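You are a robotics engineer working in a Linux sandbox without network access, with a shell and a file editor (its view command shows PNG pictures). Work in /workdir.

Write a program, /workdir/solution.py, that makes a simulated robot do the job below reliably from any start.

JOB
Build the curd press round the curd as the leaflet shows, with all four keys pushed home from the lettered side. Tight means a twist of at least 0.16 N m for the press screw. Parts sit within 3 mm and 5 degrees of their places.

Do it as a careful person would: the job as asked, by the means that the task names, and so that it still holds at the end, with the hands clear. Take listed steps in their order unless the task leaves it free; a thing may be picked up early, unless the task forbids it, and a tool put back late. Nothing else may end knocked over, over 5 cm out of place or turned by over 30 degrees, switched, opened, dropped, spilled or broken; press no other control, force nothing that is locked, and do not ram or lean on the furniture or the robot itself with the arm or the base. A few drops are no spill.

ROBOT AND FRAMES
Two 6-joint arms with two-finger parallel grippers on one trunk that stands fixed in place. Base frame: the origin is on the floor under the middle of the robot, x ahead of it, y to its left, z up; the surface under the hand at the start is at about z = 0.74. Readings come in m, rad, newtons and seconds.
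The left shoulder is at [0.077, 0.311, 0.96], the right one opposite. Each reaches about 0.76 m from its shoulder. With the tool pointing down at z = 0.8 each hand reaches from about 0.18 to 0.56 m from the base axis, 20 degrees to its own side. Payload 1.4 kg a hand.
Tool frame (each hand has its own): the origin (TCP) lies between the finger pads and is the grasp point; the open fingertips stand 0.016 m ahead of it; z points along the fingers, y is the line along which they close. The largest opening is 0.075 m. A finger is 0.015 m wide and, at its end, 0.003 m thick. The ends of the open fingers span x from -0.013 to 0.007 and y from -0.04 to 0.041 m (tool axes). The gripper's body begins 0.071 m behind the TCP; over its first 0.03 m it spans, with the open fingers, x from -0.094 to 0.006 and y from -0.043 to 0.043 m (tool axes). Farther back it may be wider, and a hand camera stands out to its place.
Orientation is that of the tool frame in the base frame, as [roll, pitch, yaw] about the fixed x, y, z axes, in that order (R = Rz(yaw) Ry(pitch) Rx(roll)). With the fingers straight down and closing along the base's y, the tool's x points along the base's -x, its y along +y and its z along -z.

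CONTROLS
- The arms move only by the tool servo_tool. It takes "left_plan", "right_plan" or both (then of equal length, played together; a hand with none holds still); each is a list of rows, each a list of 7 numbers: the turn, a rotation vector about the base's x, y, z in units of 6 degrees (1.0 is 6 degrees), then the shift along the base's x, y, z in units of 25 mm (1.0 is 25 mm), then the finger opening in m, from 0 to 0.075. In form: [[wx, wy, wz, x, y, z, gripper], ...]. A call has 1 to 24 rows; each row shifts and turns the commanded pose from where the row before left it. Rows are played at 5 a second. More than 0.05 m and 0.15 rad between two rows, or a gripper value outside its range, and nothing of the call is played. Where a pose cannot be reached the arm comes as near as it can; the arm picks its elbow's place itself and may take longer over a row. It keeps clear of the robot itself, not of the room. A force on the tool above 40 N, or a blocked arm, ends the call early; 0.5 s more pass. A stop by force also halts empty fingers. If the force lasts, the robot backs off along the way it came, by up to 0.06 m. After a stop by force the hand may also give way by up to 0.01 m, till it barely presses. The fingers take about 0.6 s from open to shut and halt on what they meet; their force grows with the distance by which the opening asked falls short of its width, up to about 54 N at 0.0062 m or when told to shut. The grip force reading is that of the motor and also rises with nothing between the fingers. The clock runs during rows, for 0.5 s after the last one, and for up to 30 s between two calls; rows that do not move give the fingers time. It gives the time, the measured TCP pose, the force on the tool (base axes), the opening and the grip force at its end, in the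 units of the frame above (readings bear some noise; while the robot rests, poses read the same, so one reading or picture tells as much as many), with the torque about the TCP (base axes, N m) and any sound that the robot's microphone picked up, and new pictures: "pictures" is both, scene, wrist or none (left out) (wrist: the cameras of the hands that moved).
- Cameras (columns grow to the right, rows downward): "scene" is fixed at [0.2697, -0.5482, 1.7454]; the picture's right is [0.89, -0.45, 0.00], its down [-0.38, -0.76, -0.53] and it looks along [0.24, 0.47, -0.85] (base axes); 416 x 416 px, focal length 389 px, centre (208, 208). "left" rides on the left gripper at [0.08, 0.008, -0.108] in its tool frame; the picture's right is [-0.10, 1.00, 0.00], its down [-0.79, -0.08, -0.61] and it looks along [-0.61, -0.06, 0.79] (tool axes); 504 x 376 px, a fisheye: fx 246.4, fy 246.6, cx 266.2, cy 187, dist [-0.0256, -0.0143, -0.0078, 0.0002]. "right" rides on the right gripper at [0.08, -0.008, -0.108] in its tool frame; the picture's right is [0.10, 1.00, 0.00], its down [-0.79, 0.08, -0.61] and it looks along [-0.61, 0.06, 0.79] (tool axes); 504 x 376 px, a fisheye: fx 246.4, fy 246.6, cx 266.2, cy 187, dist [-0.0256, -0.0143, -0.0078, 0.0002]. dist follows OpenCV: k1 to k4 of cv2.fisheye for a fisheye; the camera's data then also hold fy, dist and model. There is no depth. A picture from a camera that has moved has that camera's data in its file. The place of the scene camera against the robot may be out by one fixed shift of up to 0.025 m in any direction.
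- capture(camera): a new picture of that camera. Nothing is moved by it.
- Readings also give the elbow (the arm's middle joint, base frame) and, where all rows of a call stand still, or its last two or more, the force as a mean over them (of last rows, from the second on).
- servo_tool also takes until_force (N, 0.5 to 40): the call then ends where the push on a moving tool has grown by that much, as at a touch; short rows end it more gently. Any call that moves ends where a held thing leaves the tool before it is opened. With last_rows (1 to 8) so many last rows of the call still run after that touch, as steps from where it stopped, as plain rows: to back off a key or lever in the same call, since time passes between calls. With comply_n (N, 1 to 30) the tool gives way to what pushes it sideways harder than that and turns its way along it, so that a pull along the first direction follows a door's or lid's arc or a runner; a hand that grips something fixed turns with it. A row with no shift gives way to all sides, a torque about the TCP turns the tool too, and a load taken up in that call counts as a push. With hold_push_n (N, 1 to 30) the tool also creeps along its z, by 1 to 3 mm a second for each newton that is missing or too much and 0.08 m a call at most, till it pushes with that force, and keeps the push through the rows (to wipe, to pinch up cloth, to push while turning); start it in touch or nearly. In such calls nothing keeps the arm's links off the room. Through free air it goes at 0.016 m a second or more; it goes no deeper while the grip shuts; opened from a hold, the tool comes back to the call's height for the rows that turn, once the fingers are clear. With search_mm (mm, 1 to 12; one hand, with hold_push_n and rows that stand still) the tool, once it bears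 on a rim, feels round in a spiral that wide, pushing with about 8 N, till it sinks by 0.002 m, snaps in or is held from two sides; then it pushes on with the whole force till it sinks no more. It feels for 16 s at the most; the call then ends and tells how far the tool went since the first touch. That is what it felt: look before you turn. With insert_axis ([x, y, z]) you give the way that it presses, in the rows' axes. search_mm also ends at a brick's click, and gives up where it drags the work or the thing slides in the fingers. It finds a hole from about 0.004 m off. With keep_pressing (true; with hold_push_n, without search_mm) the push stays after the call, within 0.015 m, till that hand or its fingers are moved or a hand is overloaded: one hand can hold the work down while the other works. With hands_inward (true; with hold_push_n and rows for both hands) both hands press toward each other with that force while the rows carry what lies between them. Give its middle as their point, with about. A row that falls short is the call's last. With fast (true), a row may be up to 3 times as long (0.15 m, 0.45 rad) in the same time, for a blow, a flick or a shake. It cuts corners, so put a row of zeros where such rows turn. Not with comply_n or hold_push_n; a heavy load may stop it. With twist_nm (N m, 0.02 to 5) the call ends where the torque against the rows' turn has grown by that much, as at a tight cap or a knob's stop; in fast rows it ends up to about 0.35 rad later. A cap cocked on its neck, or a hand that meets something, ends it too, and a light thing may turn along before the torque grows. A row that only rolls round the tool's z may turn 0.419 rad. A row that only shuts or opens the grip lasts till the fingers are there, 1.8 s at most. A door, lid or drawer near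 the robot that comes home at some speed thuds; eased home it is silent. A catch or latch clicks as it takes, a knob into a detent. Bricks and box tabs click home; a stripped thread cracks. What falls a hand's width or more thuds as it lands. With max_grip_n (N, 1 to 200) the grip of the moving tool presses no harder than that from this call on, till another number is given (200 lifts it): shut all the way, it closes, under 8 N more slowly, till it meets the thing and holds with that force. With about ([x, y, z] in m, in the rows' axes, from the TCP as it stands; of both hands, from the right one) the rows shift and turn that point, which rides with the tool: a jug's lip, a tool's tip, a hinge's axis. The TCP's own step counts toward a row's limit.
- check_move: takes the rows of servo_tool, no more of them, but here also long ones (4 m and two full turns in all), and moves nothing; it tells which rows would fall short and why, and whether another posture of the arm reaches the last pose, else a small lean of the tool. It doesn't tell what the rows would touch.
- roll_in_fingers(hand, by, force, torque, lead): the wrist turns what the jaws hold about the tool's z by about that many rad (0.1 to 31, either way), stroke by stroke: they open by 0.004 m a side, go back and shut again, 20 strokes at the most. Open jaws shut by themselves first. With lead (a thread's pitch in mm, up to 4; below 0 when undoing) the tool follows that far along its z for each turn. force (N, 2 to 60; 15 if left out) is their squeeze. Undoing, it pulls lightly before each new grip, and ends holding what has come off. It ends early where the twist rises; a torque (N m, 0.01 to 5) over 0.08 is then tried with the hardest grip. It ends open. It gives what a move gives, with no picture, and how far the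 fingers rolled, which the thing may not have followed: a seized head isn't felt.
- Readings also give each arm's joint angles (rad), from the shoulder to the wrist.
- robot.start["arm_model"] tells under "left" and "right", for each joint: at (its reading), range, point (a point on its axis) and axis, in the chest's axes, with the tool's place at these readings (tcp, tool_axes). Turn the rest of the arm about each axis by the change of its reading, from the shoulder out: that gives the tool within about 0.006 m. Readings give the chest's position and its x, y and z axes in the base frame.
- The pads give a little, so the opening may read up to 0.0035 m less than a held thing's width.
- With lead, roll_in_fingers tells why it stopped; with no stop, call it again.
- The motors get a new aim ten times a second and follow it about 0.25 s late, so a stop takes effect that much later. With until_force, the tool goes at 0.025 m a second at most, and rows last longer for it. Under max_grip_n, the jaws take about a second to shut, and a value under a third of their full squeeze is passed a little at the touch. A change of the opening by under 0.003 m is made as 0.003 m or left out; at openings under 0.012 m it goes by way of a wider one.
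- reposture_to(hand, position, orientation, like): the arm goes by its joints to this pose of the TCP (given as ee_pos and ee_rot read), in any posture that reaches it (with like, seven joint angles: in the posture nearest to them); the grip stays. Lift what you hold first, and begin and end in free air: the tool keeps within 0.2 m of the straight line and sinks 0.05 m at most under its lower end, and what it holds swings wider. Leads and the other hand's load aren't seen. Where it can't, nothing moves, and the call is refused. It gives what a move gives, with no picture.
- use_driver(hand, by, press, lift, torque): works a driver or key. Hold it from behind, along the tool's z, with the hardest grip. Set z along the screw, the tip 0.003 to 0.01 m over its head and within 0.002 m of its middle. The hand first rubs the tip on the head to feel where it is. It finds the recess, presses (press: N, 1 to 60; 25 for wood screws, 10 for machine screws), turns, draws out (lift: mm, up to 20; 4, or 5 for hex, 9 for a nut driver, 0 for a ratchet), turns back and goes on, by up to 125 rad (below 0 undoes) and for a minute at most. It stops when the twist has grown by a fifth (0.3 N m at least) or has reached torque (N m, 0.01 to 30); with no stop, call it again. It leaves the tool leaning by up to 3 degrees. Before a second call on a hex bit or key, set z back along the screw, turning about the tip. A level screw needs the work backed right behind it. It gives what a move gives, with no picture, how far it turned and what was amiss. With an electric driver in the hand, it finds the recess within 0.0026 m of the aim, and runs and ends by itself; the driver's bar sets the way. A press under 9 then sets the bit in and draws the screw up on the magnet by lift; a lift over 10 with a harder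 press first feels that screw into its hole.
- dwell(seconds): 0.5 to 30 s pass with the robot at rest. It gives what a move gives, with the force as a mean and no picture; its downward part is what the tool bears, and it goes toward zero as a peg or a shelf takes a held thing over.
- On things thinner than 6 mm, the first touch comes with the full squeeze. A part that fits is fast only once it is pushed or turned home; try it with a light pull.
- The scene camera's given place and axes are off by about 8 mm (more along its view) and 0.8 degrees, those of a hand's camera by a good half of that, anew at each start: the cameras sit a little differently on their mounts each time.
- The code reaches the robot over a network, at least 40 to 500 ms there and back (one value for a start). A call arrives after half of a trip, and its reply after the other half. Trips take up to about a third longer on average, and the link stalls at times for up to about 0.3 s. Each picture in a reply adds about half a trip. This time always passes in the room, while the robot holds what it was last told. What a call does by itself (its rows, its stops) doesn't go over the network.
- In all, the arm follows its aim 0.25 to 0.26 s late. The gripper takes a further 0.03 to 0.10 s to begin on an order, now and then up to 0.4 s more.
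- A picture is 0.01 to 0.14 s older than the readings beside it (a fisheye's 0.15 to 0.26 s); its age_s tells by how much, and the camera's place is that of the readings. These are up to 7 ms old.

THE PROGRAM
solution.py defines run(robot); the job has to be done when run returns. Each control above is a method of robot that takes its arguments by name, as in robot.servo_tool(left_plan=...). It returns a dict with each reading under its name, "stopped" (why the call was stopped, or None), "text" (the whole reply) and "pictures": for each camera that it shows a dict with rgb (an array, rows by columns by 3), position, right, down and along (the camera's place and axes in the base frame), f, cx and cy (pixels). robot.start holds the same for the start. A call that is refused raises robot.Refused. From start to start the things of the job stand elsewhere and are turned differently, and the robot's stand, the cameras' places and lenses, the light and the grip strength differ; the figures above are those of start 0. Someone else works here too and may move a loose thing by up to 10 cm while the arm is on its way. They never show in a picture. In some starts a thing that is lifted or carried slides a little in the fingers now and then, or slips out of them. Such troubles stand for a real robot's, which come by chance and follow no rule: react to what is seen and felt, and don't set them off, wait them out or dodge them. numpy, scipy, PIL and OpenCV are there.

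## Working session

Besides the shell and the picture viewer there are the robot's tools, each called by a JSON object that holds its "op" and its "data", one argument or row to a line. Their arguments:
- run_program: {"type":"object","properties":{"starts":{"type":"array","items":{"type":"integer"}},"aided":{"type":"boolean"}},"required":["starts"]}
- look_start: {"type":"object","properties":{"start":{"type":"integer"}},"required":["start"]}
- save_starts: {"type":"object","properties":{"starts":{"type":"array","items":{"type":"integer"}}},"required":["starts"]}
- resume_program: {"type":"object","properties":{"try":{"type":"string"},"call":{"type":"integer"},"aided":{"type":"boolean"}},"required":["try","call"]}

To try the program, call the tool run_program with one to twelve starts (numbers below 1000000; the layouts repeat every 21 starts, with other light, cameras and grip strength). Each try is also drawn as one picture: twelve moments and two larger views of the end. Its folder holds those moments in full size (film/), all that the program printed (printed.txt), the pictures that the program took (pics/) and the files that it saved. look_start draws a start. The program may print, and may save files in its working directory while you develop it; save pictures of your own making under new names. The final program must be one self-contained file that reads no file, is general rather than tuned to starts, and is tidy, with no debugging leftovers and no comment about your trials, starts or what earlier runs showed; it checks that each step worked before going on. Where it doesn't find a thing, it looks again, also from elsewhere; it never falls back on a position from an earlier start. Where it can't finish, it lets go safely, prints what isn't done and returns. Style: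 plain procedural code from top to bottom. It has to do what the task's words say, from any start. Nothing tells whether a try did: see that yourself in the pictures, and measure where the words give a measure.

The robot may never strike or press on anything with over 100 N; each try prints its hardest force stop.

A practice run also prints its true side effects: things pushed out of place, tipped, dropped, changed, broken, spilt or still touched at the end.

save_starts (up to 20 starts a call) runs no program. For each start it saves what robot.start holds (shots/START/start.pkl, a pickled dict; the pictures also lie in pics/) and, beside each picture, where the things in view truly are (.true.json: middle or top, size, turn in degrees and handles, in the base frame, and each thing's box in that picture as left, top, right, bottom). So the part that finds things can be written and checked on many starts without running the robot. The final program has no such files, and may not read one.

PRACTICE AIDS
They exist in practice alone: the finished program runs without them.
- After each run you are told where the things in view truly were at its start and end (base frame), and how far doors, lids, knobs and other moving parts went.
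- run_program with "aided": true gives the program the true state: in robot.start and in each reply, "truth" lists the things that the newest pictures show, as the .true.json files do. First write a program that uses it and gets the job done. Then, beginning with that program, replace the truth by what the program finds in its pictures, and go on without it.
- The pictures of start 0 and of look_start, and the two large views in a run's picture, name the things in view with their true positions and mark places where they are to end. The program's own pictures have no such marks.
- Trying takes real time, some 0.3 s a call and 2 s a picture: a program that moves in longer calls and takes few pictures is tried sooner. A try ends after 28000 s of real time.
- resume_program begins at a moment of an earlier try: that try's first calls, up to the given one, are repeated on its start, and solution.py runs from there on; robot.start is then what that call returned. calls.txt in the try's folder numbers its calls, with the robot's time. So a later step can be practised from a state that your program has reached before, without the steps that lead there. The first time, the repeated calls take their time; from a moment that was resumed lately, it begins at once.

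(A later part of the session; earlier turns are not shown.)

```bash
cd /workdir && cat src/i_grasp.py src/h_room.py
```

```text
# ---------------------------------------------------------------- choosing a grasp

PAD_POINT = 10 * MM
OPENING_ROOM = 9 * MM


def pinches(points, axes, width, leans=range(-48, 49, 6), skews=(0,), top=1000, cost=0.0):
    """Tool poses in a part's frame that close along the axes at the points (x, y, z in mm, and a cost), at many leans.

    A skewed tool comes at the part askew, with a wider span, and the part rights itself between the closing fingers.
    """
    axis, point, flip, lean, skew = map(np.array, zip(*itertools.product(axes, points, BOTH, leans, skews)))
    closing, down = axis * flip[:, None], np.where(np.abs(axis[:, 2:]) > 0.9, Y, -Z)
    R = np.stack([np.cross(closing, down), closing, down], -1) @ ry(lean * DEG)
    tool, gripped = (frame(point[:, :3] * MM, axes) @ frame(-PAD_POINT * Z) for axes in (R @ rx(skew * DEG), R))
    bite = top - (carry(tool, [[0, s * width * MM / 2, 16 * MM] for s in BOTH])[..., 2] / MM).max(1)
    cost = cost + point[:, 3] + np.abs(skew) / 15 + np.maximum(8 - bite, 0) / 8
    span = width + 6 * np.ceil(np.abs(skew) / 12)
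    return tuple(column[bite > 3] for column in (tool, gripped, np.full(len(R), width * MM), span * MM, cost))


def grasp_table(*groups):
    tool, gripped, width, span, cost = map(np.concatenate, zip(*groups))
    return SimpleNamespace(tool=tool, gripped=gripped, width=width, span=span, cost=cost)


def some_of(table, rows):
    return SimpleNamespace(**{name: column[rows] for name, column in vars(table).items()})


def unhindered(form, table):
    """Those of the grasps with which a part stays clear of the gripper's body."""
    body = gripper_balls(WIDE)
    body = body[body[:, 2] < -60 * MM]
    return some_of(table, clearance(carry(table.tool, body[:, :3]), body[:, 3], [(form, np.eye(4))], floor=-1) > 3 * MM)


ALL_ROUND = rz(np.arange(12) * np.pi / 12) @ Y
SKEWS = range(-24, 25, 6)
STEEP = range(-78, 79, 6)
KEY_GRASPS = grasp_table(pinches([(0, y, z, abs(y + 11) / 20 + (z - 2) / 10) for y in (-11, -15, -19) for z in (2, 4, 6)], [X], 16, STEEP))
GRASPS = {
    "base": grasp_table(pinches([(x, 0, -4, abs(x) / 15) for x in (0, -12, 12)], [Y], 60.4, skews=(0, -8, 8))),
    "plate": grasp_table(pinches([(x, 0, z, abs(x) / 40) for x in (0, -15, 15, -30, 30) for z in (12, 13)], [Y], 57, skews=SKEWS, top=12)),
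    "curd": grasp_table(pinches([(x, 0, z, abs(x) / 12 + (z - 20) / 20) for x in (0, -8, 8) for z in (20, 28)], [Y], 54, skews=SKEWS, top=40)),
    "side board": grasp_table(pinches([(x, 0, z, abs(x) / 50 + abs(z - 68) / 30) for x in (0, -25, 25) for z in (64, 68, 70, 72)], [Y], 14, skews=SKEWS, top=74)),
    "end board": grasp_table(pinches([(0, y, z, abs(y) / 25 + abs(z - 56) / 30) for y in (0, -12, 12) for z in (52, 56, 58, 60)], [X], 10, skews=SKEWS, top=62)),
    "follower": grasp_table(pinches([(0, 0, 22, 0), (0, 0, 26, 0.3)], ALL_ROUND, 32)),
    "pad": grasp_table(pinches([(0, 0, z, (z - 15) / 6) for z in (15, 17, 19)], ALL_ROUND, 18, STEEP),
                       pinches([(0, 4, z, 0.3) for z in (9.5, 13)], [X], 18, STEEP), pinches([(0, y, 9.5, 0.5) for y in (2, 4.5)], [Z], 19, range(108, 253, 6))),
    "upright": unhindered(UPRIGHT, grasp_table(pinches([(0, 0, z, abs(z - 100) / 100) for z in (70, 85, 100, 115, 125)], [Y], 26, range(-90, 91, 3)))),
    "long key": KEY_GRASPS,
    "short key": KEY_GRASPS,
    "beam": grasp_table(pinches([(x, 0, z, abs(x) / 50 + (z - 11) / 40) for x in (0, -20, 20, -40, 40) for z in (11, 15, 19)], [Y], 40, skews=SKEWS, top=22)),
    "screw": grasp_table(pinches([(0, 0, 57, 0)], [Y], 14), pinches([(0, 0, 55, 0)], [X], 56, range(-126, 127, 6), (0, -12, 12), cost=0.2),
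                         pinches([(0, y, 12, 1.5) for y in (-2, 2)], [X], 14.2, (-99, -90, -81, 81, 90, 99)))}


def opening_for(width):
    return min(width + OPENING_ROOM, WIDE)


def rate_poses(arm, T, width, solids, rated):
    """Lower the marks in rated by how cramped the arm is with the tool at T; minus infinity where it cannot be there."""
    live = np.isfinite(rated)
    marks = np.full(rated.shape, -np.inf)
    for size in np.unique(width):
        some = live & (width == size)
        q = posture(arm, T[some])
        free = leeway(q)
        room = np.full(len(q), -1.0)
        room[free > 0.03] = arm_room(arm, q[free > 0.03], opening_for(size), solids)
        marks[some] = np.where(room > -1 * MM, -np.maximum(5 * np.maximum(0.2 - free, 0), np.maximum(1 - room / (5 * MM), 0) ** 2), -np.inf)
    return np.minimum(rated, marks)


def ways_out(T):
    """Three directions in which the hand may leave a pose: backward, slanting and upward."""
    return np.array([unit(-T[..., :3, 2] * (1 - share) + Z * share) for share in (0, 0.5, 1)])


def rate_visit(arm, T, width, solids, rated):
    """Rate tool poses that the open hand has to get to or leave, for each of its ways out."""
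    rated = rate_poses(arm, T, width, solids, rated)
    marks = np.array([rated - 0.02 * i for i in range(3)])
    for (i, way), distance in itertools.product(enumerate(ways_out(T)), (15 * MM, 45 * MM)):
        marks[i] = rate_poses(arm, shifted(T, way * distance), width, solids, marks[i])
    return marks


def rate_pick(arm, table, T, solids, way=Z):
    """Marks for taking a thing that lies at T with each grasp, and drawing it out along way."""
    tools = T @ table.tool
    marks = rate_poses(arm, shifted(tools, 25 * MM * way), table.span, [], np.where(tools[..., 2, 2] < -0.3, 0.0, -np.inf))
    return rate_visit(arm, tools, table.span, solids, marks) - table.cost / 2 - 0.3 * (1 + tools[..., 2, 2])


def rate_place(arm, table, T, before, solids):
    """Marks for bringing a thing by way of the poses before to T with each grasp, and leaving it there."""
    tools = T @ table.gripped
    marks = np.zeros(tools.shape[:-2])
    for U in (*before, T):
        marks = rate_poses(arm, U @ table.gripped, table.width - OPENING_ROOM, solids, marks)
    return rate_visit(arm, tools, table.width, solids, marks) - table.cost / 2 - 0.3 * (1 + tools[..., 2, 2])


def seat_for(thing, on, place, R, way=-Z, depth=5, lead=(0, 0, 0), slant=(0, 0, 0), shoves=(), rest=0, drop=0, cost=0.0):
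    """A place (mm) for a part on another (None: the room): how it is turned, and the way and depth that it goes in.

    With a lead, the part is offered that far aside and slanted by so many degrees, so that one corner, its toe,
    goes in first; the shoves (N), one after the other, take the toe into the seat's corner.
    With a rest, the hand lets go so many mm short of the place and then pokes the part home; with a drop, it lets it fall that far.
    """
    local, aside = frame((np.array(place) - rest * way) * MM, R), np.array(lead) * MM
    corners = carry(local, corners_of(thing.form.boxes).reshape(-1, 3))
    front = corners[corners @ way > (corners @ way).max() - 0.5 * MM]
    middle, half = (front.max(0) + front.min(0)) / 2, np.ptp(front, axis=0) / 2
    return Node(on=on, local=local, way=way, depth=(depth - rest) * MM, rest=rest * MM, drop=drop * MM, cost=cost, aside=aside,
                slant=np.sign(aside) * slant * DEG, shoves=[-np.sign(aside) * shove for shove in shoves],
                toe=carry(inv(local), middle - np.sign(aside) * half), foot=carry(inv(local), middle), sole=carry(inv(local), front))


def moved_seat(seat, by):
    """The seat as if it lay elsewhere; its mouth moves only sideways."""
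    return Node(**{**vars(seat), "local": shifted(seat.local, by), "depth": seat.depth + by @ seat.way})


def seat_pose(seat):
    return pose_of(seat.on) @ seat.local


def seat_way(seat):
    return pose_of(seat.on)[:3, :3] @ seat.way


def entry_pose(seat, deep, aside=0.0, slanted=0.0):
    """The pose of a part whose toe has gone deep past the seat's mouth, with shares of the seat's lead and slant."""
    local = pivot(carry(seat.local, seat.toe), np.cross(seat.way, seat.slant * slanted)) @ seat.local
    return pose_of(seat.on) @ shifted(local, seat.way * (deep - seat.depth) + seat.aside * aside)


def misfit(thing, seat):
    """How far a part is short of its seat, how far beside its line, and how much it is turned from it."""
    T, home, way = pose_of(thing), seat_pose(seat), seat_way(seat)
    off = carry(home, seat.foot) - carry(T, seat.foot)
    angle = np.arccos(min(1.0, abs(T[:3, 2] @ home[:3, 2]))) if thing.name in ("pad", "screw") else norm(gap(T, home)[:3])
    return off @ way, norm(off - way * (off @ way)), angle


def sunk(thing, seat, point):
    """How far a point of a part's sole has gone past the mouth of its seat."""
    return seat.depth - (carry(seat_pose(seat), point) - carry(pose_of(thing), point)) @ seat_way(seat)


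def engaged(thing, seat):
    """Whether a part is already some way into a seat."""
    short, beside, angle = misfit(thing, seat)
    return seat.on is not None and short < seat.depth - 6 * MM and beside < 3 * MM and angle < 8 * DEG


def rate_seat(arm, thing, table, seat, solids):
    entry = [entry_pose(seat, -15 * MM, 1, 1), entry_pose(seat, 0, 1, 1), entry_pose(seat, 0), entry_pose(seat, seat.depth / 2)]
    before = [pose_of(thing)] if engaged(thing, seat) else entry
    return rate_place(arm, table, seat_pose(seat), before, solids).max(0) - seat.cost


def free_spots(thing, solids):
    """Poses in which a thing could be put down on the level, clear of everything else. The stubby pad may be let go aslant."""
    form, rng, count = thing.form, np.random.default_rng(thing.detours + len(thing.misses)), 3000
    rests = np.array([R for R, _, _ in thing.kind.rests if form is not SCREW or R is not FLAT])
    R = rz(rng.uniform(0, 2 * np.pi, count)) @ rests[rng.integers(len(rests), size=count)]
    R = turn(rng.uniform(-1, 1, (count, 3)) * 15 * DEG * (form is PAD)) @ R
    middles = rng.uniform([0.34, -0.48, 0], [0.58, 0.48, 0], (count, 3))
    middles[::3, :2] = carry(thing.origin, middle_of(form))[:2] + rng.normal(0, 30 * MM, (count // 3, 2))
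    spots = frame(middles, R) @ frame(-middle_of(form))
    points = carry(spots, form.points[::max(1, len(form.points) // 60)])
    heights = np.array([ground((points + 6 * MM * way).reshape(-1, 3)).reshape(points.shape[:2]) for way in (X, -X, Y, -Y)])
    level = (np.ptp(heights, axis=(0, 2)) == 0) & (points[..., 0].min(1) > 0.29) & (np.abs(points[..., 1]).max(1) < 0.56)
    lifts = (heights[0, :, :1] - points[..., 2].min(1, keepdims=True)) * Z
    clear = clearance(points + lifts[:, None] + 14 * MM * Z, 0, solids) > 12 * MM
    return shifted(spots, lifts)[level & clear]


def rate_stopovers(thing, spots, seats, solids):
    """For each spot, the mark of the best way on from there to one of the seats, if need be by way of a spot that is much like it."""
    table, marks = GRASPS[thing.name], np.full(len(spots), -6.0)
    if thing.form is PAD:
        spots = np.array([pad_at_rest(T) for T in spots])
    for arm in job.arms if seats else ():
        place = np.max([rate_seat(arm, thing, table, seat, solids) for seat in seats], 0)
        rows = best_rows(place)
        marks = np.maximum(marks, (rate_pick(arm, some_of(table, rows), spots[:, None], solids).max(0) + place[rows]).max(1, initial=-np.inf))
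    return np.maximum(marks, (marks - 2 - np.linalg.norm(spots[:, None] - spots, axis=(2, 3))).max(1))


def plan_move(thing, seats):
    """The best arm and grasp to take a thing to one of the seats; else to a stopover or a free spot, to take it anew there.

    Grasps like those that have missed count for less, and so does each further detour.
    """
    solids, options = obstacles(thing), [(-np.inf, None, 0, None)]
    if thing.parent in job.arms:
        arms, picks = [thing.parent], [np.zeros(1)]
        table = grasp_table((inv(thing.local)[None], inv(thing.local)[None], [thing.parent.grip_width], [thing.parent.grip_width], [0.0]))
        options.append((-20, thing.parent, 0, seat_for(thing, None, thing.origin[:3, 3] / MM, thing.origin[:3, :3])))
    else:
        arms, table = job.arms, GRASPS[thing.name]
        thing.origin, thing.awkward = pose_of(thing), False
        missed = sum(np.exp(-np.square((pose_of(thing) @ table.tool - T) * [2, 2, 2, 50]).sum((1, 2))) for T in thing.misses)
        picks = [rate_pick(arm, table, pose_of(thing), solids, -seat_way(thing.seat) if thing.seat else Z).max(0) - missed for arm in arms]
    detours = [(seat, rate_stopovers(thing, seat_pose(seat)[None], seats, solids)[0] - 0.7) for seat in thing.stopovers if not engaged(thing, seat)]
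    for (arm, pick), (seat, onward) in itertools.product(zip(arms, picks), [] if thing.awkward else [(seat, 0) for seat in seats] + detours):
        rows = np.flatnonzero(np.isfinite(pick))
        if len(rows):
            marks = pick[rows] + rate_seat(arm, thing, some_of(table, rows), seat, solids) + onward
            options.append((marks.max(), arm, rows[marks.argmax()], seat))
    spots, toll = None, 0.5 + 0.4 * max(0, thing.detours - 1)
    for batch, enough in enumerate((-1.3, -2.2, -3, -4)):
        if max(option[0] for option in options) > enough + 0.5 - toll - min((seat.cost for seat in seats), default=0):
            break
        spots = free_spots(thing, solids) if spots is None else spots
        some = spots[120 * batch:120 * batch + 120]
        onward = rate_stopovers(thing, some, seats, solids) if len(some) else some
        for arm, pick in zip(arms, picks):
            rows = best_rows(pick)
            if len(rows) and len(some):
                marks = rate_place(arm, some_of(table, rows), some[:, None], [shifted(some[:, None], 20 * MM * Z)], solids).max(0)
                marks += pick[rows] + onward[:, None] - toll
                k, i = np.unravel_index(marks.argmax(), marks.shape)
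                options.append((marks[k, i], arm, rows[i], seat_for(thing, None, some[k, :3, 3] / MM, some[k, :3, :3])))
    mark, arm, row, seat = max(options, key=lambda option: option[0])
    if arm is None:
        lose(thing, f"no hand can take the {thing.name} to its place")
    return SimpleNamespace(mark=mark, arm=arm, grasp=some_of(table, [row]), seat=seat)


def best_rows(marks, count=30):
    """The best few grasps, and a spread of the others that are possible."""
    order = np.argsort(-marks)[:np.isfinite(marks).sum()]
    return np.unique(np.r_[order[:count // 2], order[:len(order) // 2 + 1:max(1, len(order) // count)]])


FINGERTIPS = np.array([(x, s * y, z) for x, y, z in ((-6.3, 1.5, 14.2), (7.5, 2, 16.3), (8, 6.3, -12.7), (-41, 2, -26)) for s in BOTH]) * MM
KEY_END = -22 * MM * Y


def plan_poke(key, seat):
    """The arm, and its tool's pose when the key is home, for pushing the key with shut fingertips while the camera sees it from the side."""
    way, end = seat_way(seat), carry(seat_pose(seat), KEY_END)
    swing, lean, roll = np.array(list(itertools.product(range(-45, 46, 15), range(15, 66, 10), range(-180, 180, 15)))).T
    R = aim(np.arctan2(way[1], way[0]) / DEG + swing, lean, roll)
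    shares = np.exp((way @ R) @ FINGERTIPS.T / (1.5 * MM))
    tips = shares @ FINGERTIPS / shares.sum(1, keepdims=True)
    tools, options = frame(end, R) @ frame(-tips), []
    for arm in job.arms:
        marks = np.where(tips[:, 2] > 13.5 * MM, 0.0, -np.inf)
        for back in np.linspace(-4 * MM, misfit(key, seat)[0] + 15 * MM, 3):
            marks = rate_poses(arm, shifted(tools, -back * way), np.full(len(R), -OPENING_ROOM), obstacles(key), marks)
        marks -= (unit(carry(tools, arm.camera.local[:3, 3]) - end - 25 * MM * way) @ way) ** 2 + 0.3 * (1 - way @ R[:, :, 2].T)
        options.append((marks.max(), arm, tools[marks.argmax()]))
    mark, arm, T = max(options, key=lambda option: option[0])
    if not np.isfinite(mark):
        raise Trouble(f"no hand can push the {key.name} home")
    return arm, T


# ---------------------------------------------------------------- room to move

def solid(*blocks):
    return SimpleNamespace(boxes=np.array(blocks), low=np.min(blocks, (0, 1)), high=np.max(blocks, (0, 1)))


TRUNK = solid(block(280, 860, 800, 865, x=28), block(70, 70, 860, 1500, x=-30))
BEYOND_REACH = solid(*[block(400, 800, 740, top, x=near + 200, y=y) for near, top, y in ((690, 785, -400), (710, 835, -400), (740, 1000, -400), (760, 1000, 400))])
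LINK = solid(block(300, 80, -40, 75, x=125))
BERTH = 50 * MM
LOOSE_ROOM = np.array([[-1.5], [1.5]]) * MM


def gripper_solid(opening):
    reach = opening / MM / 2
    return solid(*[block(8 - back, thick, top, bottom, x=(8 + back) / 2, y=s * (reach + thick / 2)) for s in BOTH
                   for back, thick, top, bottom in ((-16, 4, 2, 16), (-30, 7, -14, 2), (-50, 15, -35, -14), (-78, 24, -60, -35))],
                 block(106, 100, -101, -60, x=-41), block(76, 76, -275, -101, x=-44), block(115, 40, -150, -100, x=48))


def gripper_balls(opening):
    """Balls, as x, y, z and radius in the tool's frame, that cover the gripper."""
    balls = [(x, s * (opening / MM / 2 + r), z, r) for s in BOTH
             for z, back, r in ((15.3, -8, 1.5), (8, -13, 2), (0, -20, 2.6), (-10, -28, 3.2), (-22, -38, 5), (-36, -54, 8), (-50, -70, 11.5))
             for x in np.linspace(back + r, 9 - r, 4)]
    balls += [(x, y, -76, 20) for x in (-78, -53, -28, -3) for y in (-34, 0, 34)]
    balls += [(-44, 0, -110, 48), (-44, 0, -160, 48), (87, 0, -117, 28), (55, 0, -128, 18), (25, 0, -135, 18)]
    return np.array(balls) * MM


def posture(arm, T):
    """The joint readings at which the tool truly is at T."""
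    return joints_for(arm.side, inv(pose_of(arm.parent)) @ T) - true_joints(arm, 0)


def tool_at(arm, q):
    return pose_of(arm.parent) @ chain(arm.side, true_joints(arm, q))[2]


def arm_solids(arm, q, opening):
    axes, points, T = chain(arm.side, true_joints(arm, q))
    shoulder = pose_of(arm.parent)
    links = [(unit(b - a), a) for a, b in zip(points[1:3], points[2:4])]
    return [(gripper_solid(opening), shoulder @ T)] + [
        (LINK, shoulder @ frame(start, np.column_stack([way, axes[1], np.cross(way, axes[1])]))) for way, start in links]


def other_arm(arm):
    return job.arms[arm is job.arms[0]]


def cleats():
    return [(solid(*CLEATS[hand]), tray.local) for hand, tray in zip(HANDS, job.trays) if tray.local is not None]


def obstacles(*but):
    """The shapes and poses of all that the arms have to keep clear of, besides each other; a lost thing counts where it last was."""
    things = [(thing.form if thing.parent or thing in (job.base, *job.trays) else solid(*thing.form.boxes + LOOSE_ROOM), pose_of(thing))
              for thing in known_things() if thing not in but]
    return things + cleats() + [(TRUNK, np.eye(4)), (BEYOND_REACH, np.eye(4))]


def box_distance(points, low, high):
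    beyond = np.maximum(low.astype(np.float32) - points, points - high.astype(np.float32))
    outside = np.maximum(beyond, 0)
    return np.sqrt(np.einsum("ij,ij->i", outside, outside)) + np.minimum(np.maximum(np.maximum(beyond[:, 0], beyond[:, 1]), beyond[:, 2]), 0)


def clearance(centres, radii, solids, far=50 * MM, floor=TABLE):
    """For each set of balls, the least distance to the table and the solids, up to far."""
    flat = centres.reshape(-1, 3).astype(np.float32)
    radii = np.broadcast_to(radii, centres.shape[:-1]).ravel().astype(np.float32)
    room = np.minimum(flat[:, 2] - floor - radii, far)
    for form, T in solids:
        corners = carry(T, corners_of([np.array([form.low, form.high])])[0])
        near = np.arange(len(flat))
        for axis in (2, 1, 0):
            near = near[np.abs(flat[near, axis] - corners[:, axis].mean()) < np.ptp(corners[:, axis]) / 2 + radii[near] + far]
        local = carry(inv(T), flat[near]).astype(np.float32)
        for box in form.boxes if len(near) else ():
            room[near] = np.minimum(room[near], box_distance(local, *box) - radii[near])
    return room.reshape(centres.shape[:-1]).min(-1, initial=far)


def arm_room(arm, q, opening, solids, load=(), **bounds):
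    """The clearance of an arm at each of the postures q; load are points that ride with the tool."""
    _, points, T = chain(arm.side, true_joints(arm, q))
    balls = np.vstack([gripper_balls(opening), np.pad(np.reshape(load, (-1, 3)), ((0, 0), (0, 1)))])
    links = [points[..., 2, :] + share * (points[..., 3, :] - points[..., 2, :]) for share in (0, 0.25, 0.5, 0.75, 1)]
    centres = np.concatenate([carry(T, balls[:, :3]), np.stack(links, -2)], -2)
    return clearance(carry(pose_of(arm.parent), centres), np.r_[balls[:, 3], [55 * MM] * 5], solids, **bounds)


def arm_gap(arm, q, solids):
    """How much more than their berth lies between an arm at each of the postures q and the solids of the other one."""
    return arm_room(arm, q, WIDE, solids, load_of(arm), far=job.berth + 30 * MM, floor=0) - job.berth


def load_of(arm):
    if arm.held is None:
        return ()
    return carry(arm.held.local, arm.held.form.points[::max(1, len(arm.held.form.points) // 150)])


def raised(arm, q, height, inward):
    """A posture with the tool higher up and nearer the shoulder, leaning outward as far as that takes."""
    T = tool_at(arm, q)
    across = unit(np.cross(T[:3, 3] - pose_of(arm.parent)[:3, 3], Z))
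    options = posture(arm, nudged(T, np.array([[*across * lean, *(np.cross(across, Z) * inward + height * Z)] for lean in np.arange(0, 1, 0.1)])))
    possible = (leeway(options) > min(0.05, leeway(q)) - 1e-6) & (np.abs(options - q).max(1) < 1.5)
    return options[possible.argmax()] if possible.any() else q - [0, height / 0.4, 0, 0, 0, 0]


def arch(start, over_start, over_goal, goal):
    t = np.linspace(0, 1, 16 + int(np.abs(goal - start) @ [25, 25, 20, 10, 10, 8]))[:, None]
    s = 1 - t
    return s ** 5 * start + (5 * s ** 4 * t + 10 * s ** 3 * t ** 2) * over_start + (10 * s ** 2 * t ** 3 + 5 * s * t ** 4) * over_goal + t ** 5 * goal


def route(arm, goal, opening):
    """Postures that lead clear of everything to the posture goal, arching as high as needed; None if there are none."""
    other, load, ends = other_arm(arm), load_of(arm), np.array([arm.q, goal])
    solids, screens = obstacles(arm.held), arm_solids(other, other.q, other.width)

    def rooms(q):
        return np.array([arm_room(arm, q, opening, solids, load) - 20 * MM, arm_gap(arm, q, screens)])

    at_ends = rooms(ends)[:, None]
    lifts = np.array([(0, 0), (30, 0), (60, 0), (100, 0), (70, 60), (150, 0), (140, 100), (220, 0), (200, 160)]) * MM
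    overs = [[raised(arm, q, *lift) for lift in lifts] for q in ends]
    best = -7 * MM, None
    for i, j in sorted(itertools.product(range(len(lifts)), repeat=2), key=lambda pair: pair[0] ** 2 + pair[1] ** 2):
        path = arch(arm.q, overs[0][i], overs[1][j], goal)
        if leeway(path).min() < min(0.03, leeway(ends).min()) - 0.01:
            continue
        away = norm(tool_at(arm, path)[:, None, :3, 3] - tool_at(arm, ends)[:, :3, 3])
        spare = (rooms(path) - np.minimum(0, (at_ends - 1 * MM + 0.15 * away).min(-1))).min()
        best = max(best, (spare, path), key=lambda pair: pair[0])
        if spare >= -1e-6:
            break
    return best[1]
```

```bash
cd /workdir && cat src/l_screw.py src/m_job.py src/e_hand.py
```

```text
# ---------------------------------------------------------------- turning the screw

HANDLE = 58 * MM * Z
PITCH = 2 * MM
FORK = 18 * MM
PLAY = 18 * DEG
TIGHT = 0.45
STROKES = 24


def fork_pose(screw, R):
    return frame(carry(pose_of(screw), HANDLE), R) @ frame(-PAD_POINT * Z)


def over_pad(screw):
    """How far the screw's tip is above the place of the pad's top."""
    return (inv(pose_of(job.base)) @ pose_of(screw))[2, 3] - 91 * MM


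def plan_strokes(screw):
    """The arm, and its tool's orientation at the start of a stroke, that leave most room to roll half a turn round the handle."""
    options, solids = [], obstacles(screw)
    for arm, lean, swing in itertools.product(job.arms, range(10, 36, 5), (-20, 0, 20)):
        outward = pose_of(screw)[:3, 3] - pose_of(arm.parent)[:3, 3]
        R = aim(np.arctan2(outward[1], outward[0]) / DEG + swing, lean) @ rz(np.arange(-140, 141, 10) * DEG)
        q = posture(arm, np.array([shifted(fork_pose(screw, R), height * Z) for height in (10 * MM, -over_pad(screw) - 5 * MM)]))
        free = leeway(q).min(0)
        marks = np.full(len(R), -np.inf)
        marks[free > 0.02] = np.minimum(free[free > 0.02] / 0.15, 1) + np.minimum(arm_room(arm, q[1, free > 0.02], WIDE, solids) / (5 * MM), 1)
        options += [(marks[k:k + 21].min() - lean / 30, arm, R[k]) for k in range(len(R) - 20)]
    mark, arm, R = max(options, key=lambda option: option[0])
    if not np.isfinite(mark):
        raise Trouble("no hand can turn the screw")
    return arm, R


def handle_roll(screw, R):
    """The roll from R, within half a turn, at which the fingers lie along the screw's handle."""
    along = R.T @ pose_of(screw)[:3, 0]
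    return wrap(np.arctan2(along[1], along[0]) - 80 * DEG, np.pi) + 80 * DEG


def roll_of(arm, R):
    """How far the tool is rolled from R."""
    return wrap(yaw_of(R.T @ pose_of(arm)[:3, :3]) - np.pi / 2) + np.pi / 2


def roll_path(arm, screw, R, end):
    start = roll_of(arm, R)
    angles = np.linspace(start, end, int(abs(end - start) / 0.145) + 2)[1:]
    return np.vstack([arm.q, reachable(arm, fork_pose(screw, R @ rz(angles)))])


def roll(arm, screw, R, end):
    """Roll the fingers, which lie loosely round the handle; a stop, as when they come off it, leaves them as they are."""
    postures = roll_path(arm, screw, R, end)
    try:
        drive(arm, postures, 0 * postures, twist_nm=0.7 * TIGHT)
    except Trouble:
        arm.opening = arm.width


def stroke(arm, screw, R):
    """Turn the screw as far as the wrist goes, in shorter steps as it nears the pad and bears on it; whether it has become tight."""
    start, firm = roll_of(arm, R), 0
    step, limit = 2 * np.pi if over_pad(screw) > 2.5 * MM else 15 * DEG, np.pi + PLAY
    try:
        set_fingers(arm, FORK)
        for _ in range(40):
            roll(arm, screw, R, min(roll_of(arm, R) + step, limit))
            firm = firm + 1 if arm.twist > TIGHT else 0
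            step, limit = (5 * DEG, np.pi + PLAY + 12 * DEG) if arm.twist > 0.4 * TIGHT else (15 * DEG, np.pi + PLAY)
            if firm == 2 or roll_of(arm, R) > limit - 4 * DEG:
                break
        turned = max(roll_of(arm, R) - PLAY - start, 0)
        screw.local = screw.local @ frame(-turned / (2 * np.pi) * PITCH * Z, rz(-turned))
        loosen(screw, spread([0.3, 0.3, 8], [0.2, 0.2, 0.5]))
        roll(arm, screw, R, roll_of(arm, R) - PLAY)
    finally:
        set_fingers(arm, WIDE)
    return firm == 2


def tighten(screw):
    """Turn the screw down, half a turn at a time, till it bears on the pad and is tight; the other hand's camera watches."""
    arm, R = plan_strokes(screw)
    T = fork_pose(screw, R @ rz(handle_roll(screw, R)))
    make_way(arm, reachable(arm, T)[None])
    travel(arm, shifted(T, 35 * MM * Z), 40 * MM)
    screens = [part for q in posture(arm, fork_pose(screw, R @ rz(np.arange(0, 3.6, 0.5)))) for part in arm_solids(arm, q, WIDE)]
    watch(other_arm(arm), carry(pose_of(screw), SCREW.points[::20]), lambda ways: 2 * np.abs(ways[:, 2] - 0.3), screens)
    inspect(arm, screw, screw.seat)
    land(arm, fork_pose(screw, R @ rz(handle_roll(screw, R))))
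    for _ in range(STROKES):
        tight = stroke(arm, screw, R) and over_pad(screw) < 3 * MM
        if tight or over_pad(screw) < -8 * MM:
            break
        follow(arm, roll_path(arm, screw, R, 0))
        inspect(arm, screw, screw.seat)
        if abs(handle_roll(screw, R)) > 8 * DEG:
            follow(arm, roll_path(arm, screw, R, handle_roll(screw, R)))
    glide(arm, shifted(pose_of(arm), 30 * MM * Z))
    return tight


# ---------------------------------------------------------------- the job

HALF_TURNS, QUARTER_TURNS, EIGHTH_TURNS = (rz(np.arange(n) * 2 * np.pi / n) for n in (2, 4, 8))
KEY_TURNS = [ry(k * np.pi / 2) for k in range(4)]


def begin(robot):
    job.robot, job.covariance, job.nodes, job.things, job.built = robot, np.zeros((0, 0)), [], [], []
    job.chance, job.berth, job.in_the_way = np.random.default_rng(0), BERTH, None
    job.arms = [add_arm(name) for name in HANDS]
    job.trays, job.base = [add_thing(name + " tray") for name in HANDS], add_thing("base")
    take_readings(robot.start)
    for arm in job.arms:
        arm.q_seen = arm.q


def overlook():
    """Take four pictures of the table with each hand; only one hand at a time is over the middle."""
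    for arm in job.arms:
        arm.views = [None] * 4
    for order in ((1, 1), (3, 3), (0, 2), (2, 0)):
        for arm, k in zip(job.arms, order):
            travel(arm, lookouts(arm, 0)[k], WIDE)
            picture = job.robot.capture(camera=arm.name)["pictures"][arm.name]
            if k == 1:
                find_camera(arm, picture)
            take_view(arm, picture)
            arm.views[k] = keep_view(arm)
    return True


def survey_side(arm, tray, names):
    """Find a tray and the loose parts on its side; if the tray does not show, take other pictures for the next try."""
    middle, over, far, near = arm.views
    get_bearings(over)
    observe(over, job.base)
    if not find_tray(arm, tray, [over, middle, far, near]):
        arm.views = [view_from(arm, T) for T in lookouts(arm, 1)]
        return False
    for name in names:
        find(add_thing(name, arm.side), arm.views, side_region(arm, inner=0.03))
    return True


def survey():
    """Find the base, the trays and the parts; a part that is hidden now is searched for when its turn comes."""
    persist("the table cannot be overlooked", overlook)
    if not find(job.base, [arm.views[0] for arm in job.arms], ((0.33, -0.2), (0.66, 0.2)), count=3):
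        persist("the base is nowhere to be seen", seek, job.base)
    for arm, tray, names in zip(job.arms, job.trays, (("curd", "plate", "follower", "pad"), ("beam", "screw"))):
        persist(f"the {tray.name} is nowhere to be seen", survey_side, arm, tray, names)


def find_lettered_side():
    """Look at the long sides of the base, and turn what is known of it so that its -y is the side with the keyholes."""
    base, signs, options = job.base, [(0, 0, 0)], []
    if base.lost:
        seek(base)
    for arm, side in itertools.product(job.arms, BOTH):
        T = pose_of(base)
        holes = carry(T, np.array([[x, 66.5 * side, -18.7] for x in (-100, -90, 90, 100)]) * MM)
        options.append((*best_view(arm, holes, lambda ways: 2.5 - 2.5 * side * ways @ T[:3, 1]), arm))
    for _, T, arm in sorted(options, key=lambda option: option[0]):
        if T is not None:
            travel(arm, T, WIDE)
            if not look(arm, base):
                lose(base, "the base is not where it was")
            signs += keyhole_signs(arm.view, base)
        side, shows, weight = np.array(signs).T
        total = side * shows @ weight
        if np.sign(total) * (side * np.maximum(shows, 0)) @ weight > 2.5 and abs(total) > 0.6 * weight.sum():
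            break
    if abs(total) < max(2.5, 0.4 * weight.sum()):
        raise Trouble("the keyholes of the base do not show")
    base.local = base.local @ frame(R=HALF_TURNS[int(total > 0)])


def base_seats():
    """Places on the bare table between the trays where both arms reach the press, its lettered side to the right with room for the keys."""
    x, y, yaw = np.array(list(itertools.product(range(400, 461, 10), range(-100, 101, 5), (-25, -20, -15, -10, -5)))).T
    cost = np.abs(x - 420) / 40 + np.abs(y) / 100 + np.abs(yaw + 15) / 20
    poses = frame(np.column_stack([x * MM, y * MM, np.full(len(x), TABLE + 45 * MM)]), rz(yaw * DEG))
    rim = carry(poses, BASE.points[BASE.points[:, 2] < -39 * MM][::3])
    for solids, wanted in (([(tray.form, tray.local) for tray in job.trays], 12 * MM), (obstacles(job.base, *job.trays), 30 * MM)):
        room = clearance(rim + 5 * MM * Z, 0, solids, floor=0)
        cost += np.where(room > 5 * MM, np.maximum(1 - room / wanted, 0), np.inf)
    lanes = carry(poses, np.array([(x, y, -18.7) for x in (-100, 100) for y in range(-75, -200, -10)]) * MM)
    cost += np.maximum(1 - clearance(lanes, 8 * MM, obstacles(job.base, *job.trays, *parts("long key"), *parts("upright")), floor=0) / (15 * MM), 0)
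    return [seat_for(job.base, None, poses[k, :3, 3] / MM, poses[k, :3, :3], cost=cost[k]) for k in np.argsort(cost)[:3] if np.isfinite(cost[k])]


def set_base():
    """Put the base in its place; done when a look at it there shows that it lies the right way round."""
    find_lettered_side()
    if job.base.seat is not None and sits(job.base, job.base.seat):
        return True
    install(job.base, base_seats())
    return False


def parts(name):
    """The parts of a kind, the nearest first."""
    return sorted((thing for thing in job.things if thing.name == name), key=lambda thing: np.inf if thing.local is None else pose_of(thing)[0, 3])


def seats_for(thing, on, place, turns, *entry, **more):
    return [seat_for(thing, on, place, R, *entry, **more) for R in turns]


def fit_part(thing, *seat, **more):
    install(thing, seats_for(thing, *seat, **more))


def build():
    """The steps of the leaflet."""
    base = job.base
    (plate,), (curd,), (follower,), (pad,), (beam,), (screw,) = map(parts, ("plate", "curd", "follower", "pad", "beam", "screw"))
    side_boards, end_boards, uprights, long_keys, short_keys = map(parts, ("side board", "end board", "upright", "long key", "short key"))
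    persist("the base could not be set out with its lettered side to the right", set_base)
    fit_part(plate, base, (0, 0, -3), HALF_TURNS, -Z, 3, (3, -2.5, 0), (2.8, 4, 0), [(2.6, 2.6, 0)])
    fit_part(curd, base, (0, 0, 8), HALF_TURNS)
    for board, side, R in zip(side_boards, BOTH, HALF_TURNS):
        fit_part(board, base, (0, 37.4 * side, -12), [R], -Z, 12, (4, 3 * side, 0), (3.5, 4.5, 0), [(0, 3, 0), (3.5, 0, 0)])
    for board, end in zip(end_boards, (1, -1)):
        fit_part(board, base, (50 * end, 0, 0), HALF_TURNS, -Z, 62, (2.5 * end, -1.2, 0), (10, 8, 0), [(2.6, 0, 0)])
    fit_part(follower, base, (0, 0, 48), HALF_TURNS, -Z, 14, (3, -2.5, 0), (3.3, 4.9, 0), [(2.8, 0.9, 0)])
    fit_part(pad, follower, (0, 0, 23), QUARTER_TURNS, -Z, 8, (2.5 * np.sign(follower.local[0, 0]), 0, 0), (9, 0, 0), [(2.8, 0, 0)])
    mortises = [seats_for(uprights[0], base, (100 * end, 0, -32), HALF_TURNS, -Z, 32, (3 * end, 3, 0), (7, 7, 0), [(3, 3, 0)]) for end in (1, -1)]
    uprights[0].stopovers = mortises[1]
    for upright, seats in zip(uprights, mortises):
        install(upright, seats)
    for key, end in zip(sorted(long_keys, key=lambda key: -pose_of(key)[1, 3]), BOTH):
        fit_part(key, base, (100 * end, -65, -18.7), KEY_TURNS, Y, 88, rest=42)
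    fit_part(beam, base, (0, 0, 100.5), HALF_TURNS, -Z, 46)
    for key, upright in zip(short_keys, uprights):
        flip = HALF_TURNS[int(upright.local[0, 0] < 0)].round()
        fit_part(key, upright, flip @ [0, -20, 159.5], [flip @ R for R in KEY_TURNS], flip @ Y, 31, rest=7)
    fit_part(screw, beam, (0, 0, 3), EIGHTH_TURNS, -Z, 19, (2 * np.sign(beam.local[0, 0]), 0, 0), (8, 0, 0), [(2.5, 0, 0)], drop=10)
    for key in long_keys + short_keys:
        recheck(key)
    persist("the screw does not become tight", tighten, screw)


def stand_clear(arm):
    """Put down what the hand still holds, and draw the arm back to its rest."""
    if arm.held is not None:
        put(arm, plan_move(arm.held, []).seat)
    park(arm)
    return True


def run(robot):
    begin(robot)
    try:
        survey()
        build()
    except (Trouble, np.linalg.LinAlgError) as trouble:
        left_over = [thing.name for thing in job.things if thing.name in GRASPS and thing not in (job.base, *job.built)]
        print(f"The press is not finished: {trouble}. Not in place: {', '.join(left_over) or 'nothing'}. The screw is not tightened.")
    for arm in job.arms:
        try:
            persist(f"The {arm.name} hand is not clear.", stand_clear, arm)
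        except Trouble as trouble:
            print(trouble)


# ---------------------------------------------------------------- the gripper in its own camera

FINGER_OUTLINES = np.array([
    [[-48, 1.0, -41], [-40.9, 1.7, -26.2], [-6.3, 0.1, 14.2], [7.5, 0.2, 16.3], [7.8, 2.0, 15.5], [8.0, 6.3, -12.7], [8.7, 23.2, -54.2], [8.3, 23.7, -62]],
    [[-46.7, 1.9, -32.4], [-28, 1.0, -10.3], [-9.7, 0.0, 11.8], [7.5, 0.2, 16.3], [7.8, 2.0, 15.5], [8.1, 6.7, -12.9], [8.1, 22.3, -50.1], [5.1, 24.4, -64.8]]])


def finger_outlines(arm):
    """The two fingers' outlines, as their camera sees them, in mm in the tool's frame."""
    return [(line + [0, arm.width / MM / 2, 0]) * [1, s * arm.side, 1] for line, s in zip(FINGER_OUTLINES, BOTH)]


def mask_gripper(view, arm):
    def trace(line):
        points = np.concatenate([np.linspace(a, b, 5) for a, b in zip(line, line[1:])])
        return np.round(pixels(view, carry(inv(arm.camera.local), points * MM))).astype(np.int32)

    covered = np.zeros_like(view.clear)
    for line in finger_outlines(arm):
        cv2.fillPoly(covered, [trace(np.vstack([line, line[-1] - 15 * Z, line[0] - 15 * Z]))], 1)
    rail = trace(np.array([[6, y, -62] for y in (-200, -50, 0, 50, 200)]))
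    cv2.fillPoly(covered, [np.vstack([rail, [[600, 500], [-100, 500]]]).astype(np.int32)], 1)
    view.clear[cv2.dilate(covered, cv2.getStructuringElement(cv2.MORPH_ELLIPSE, (7, 7))) > 0] = 0
```

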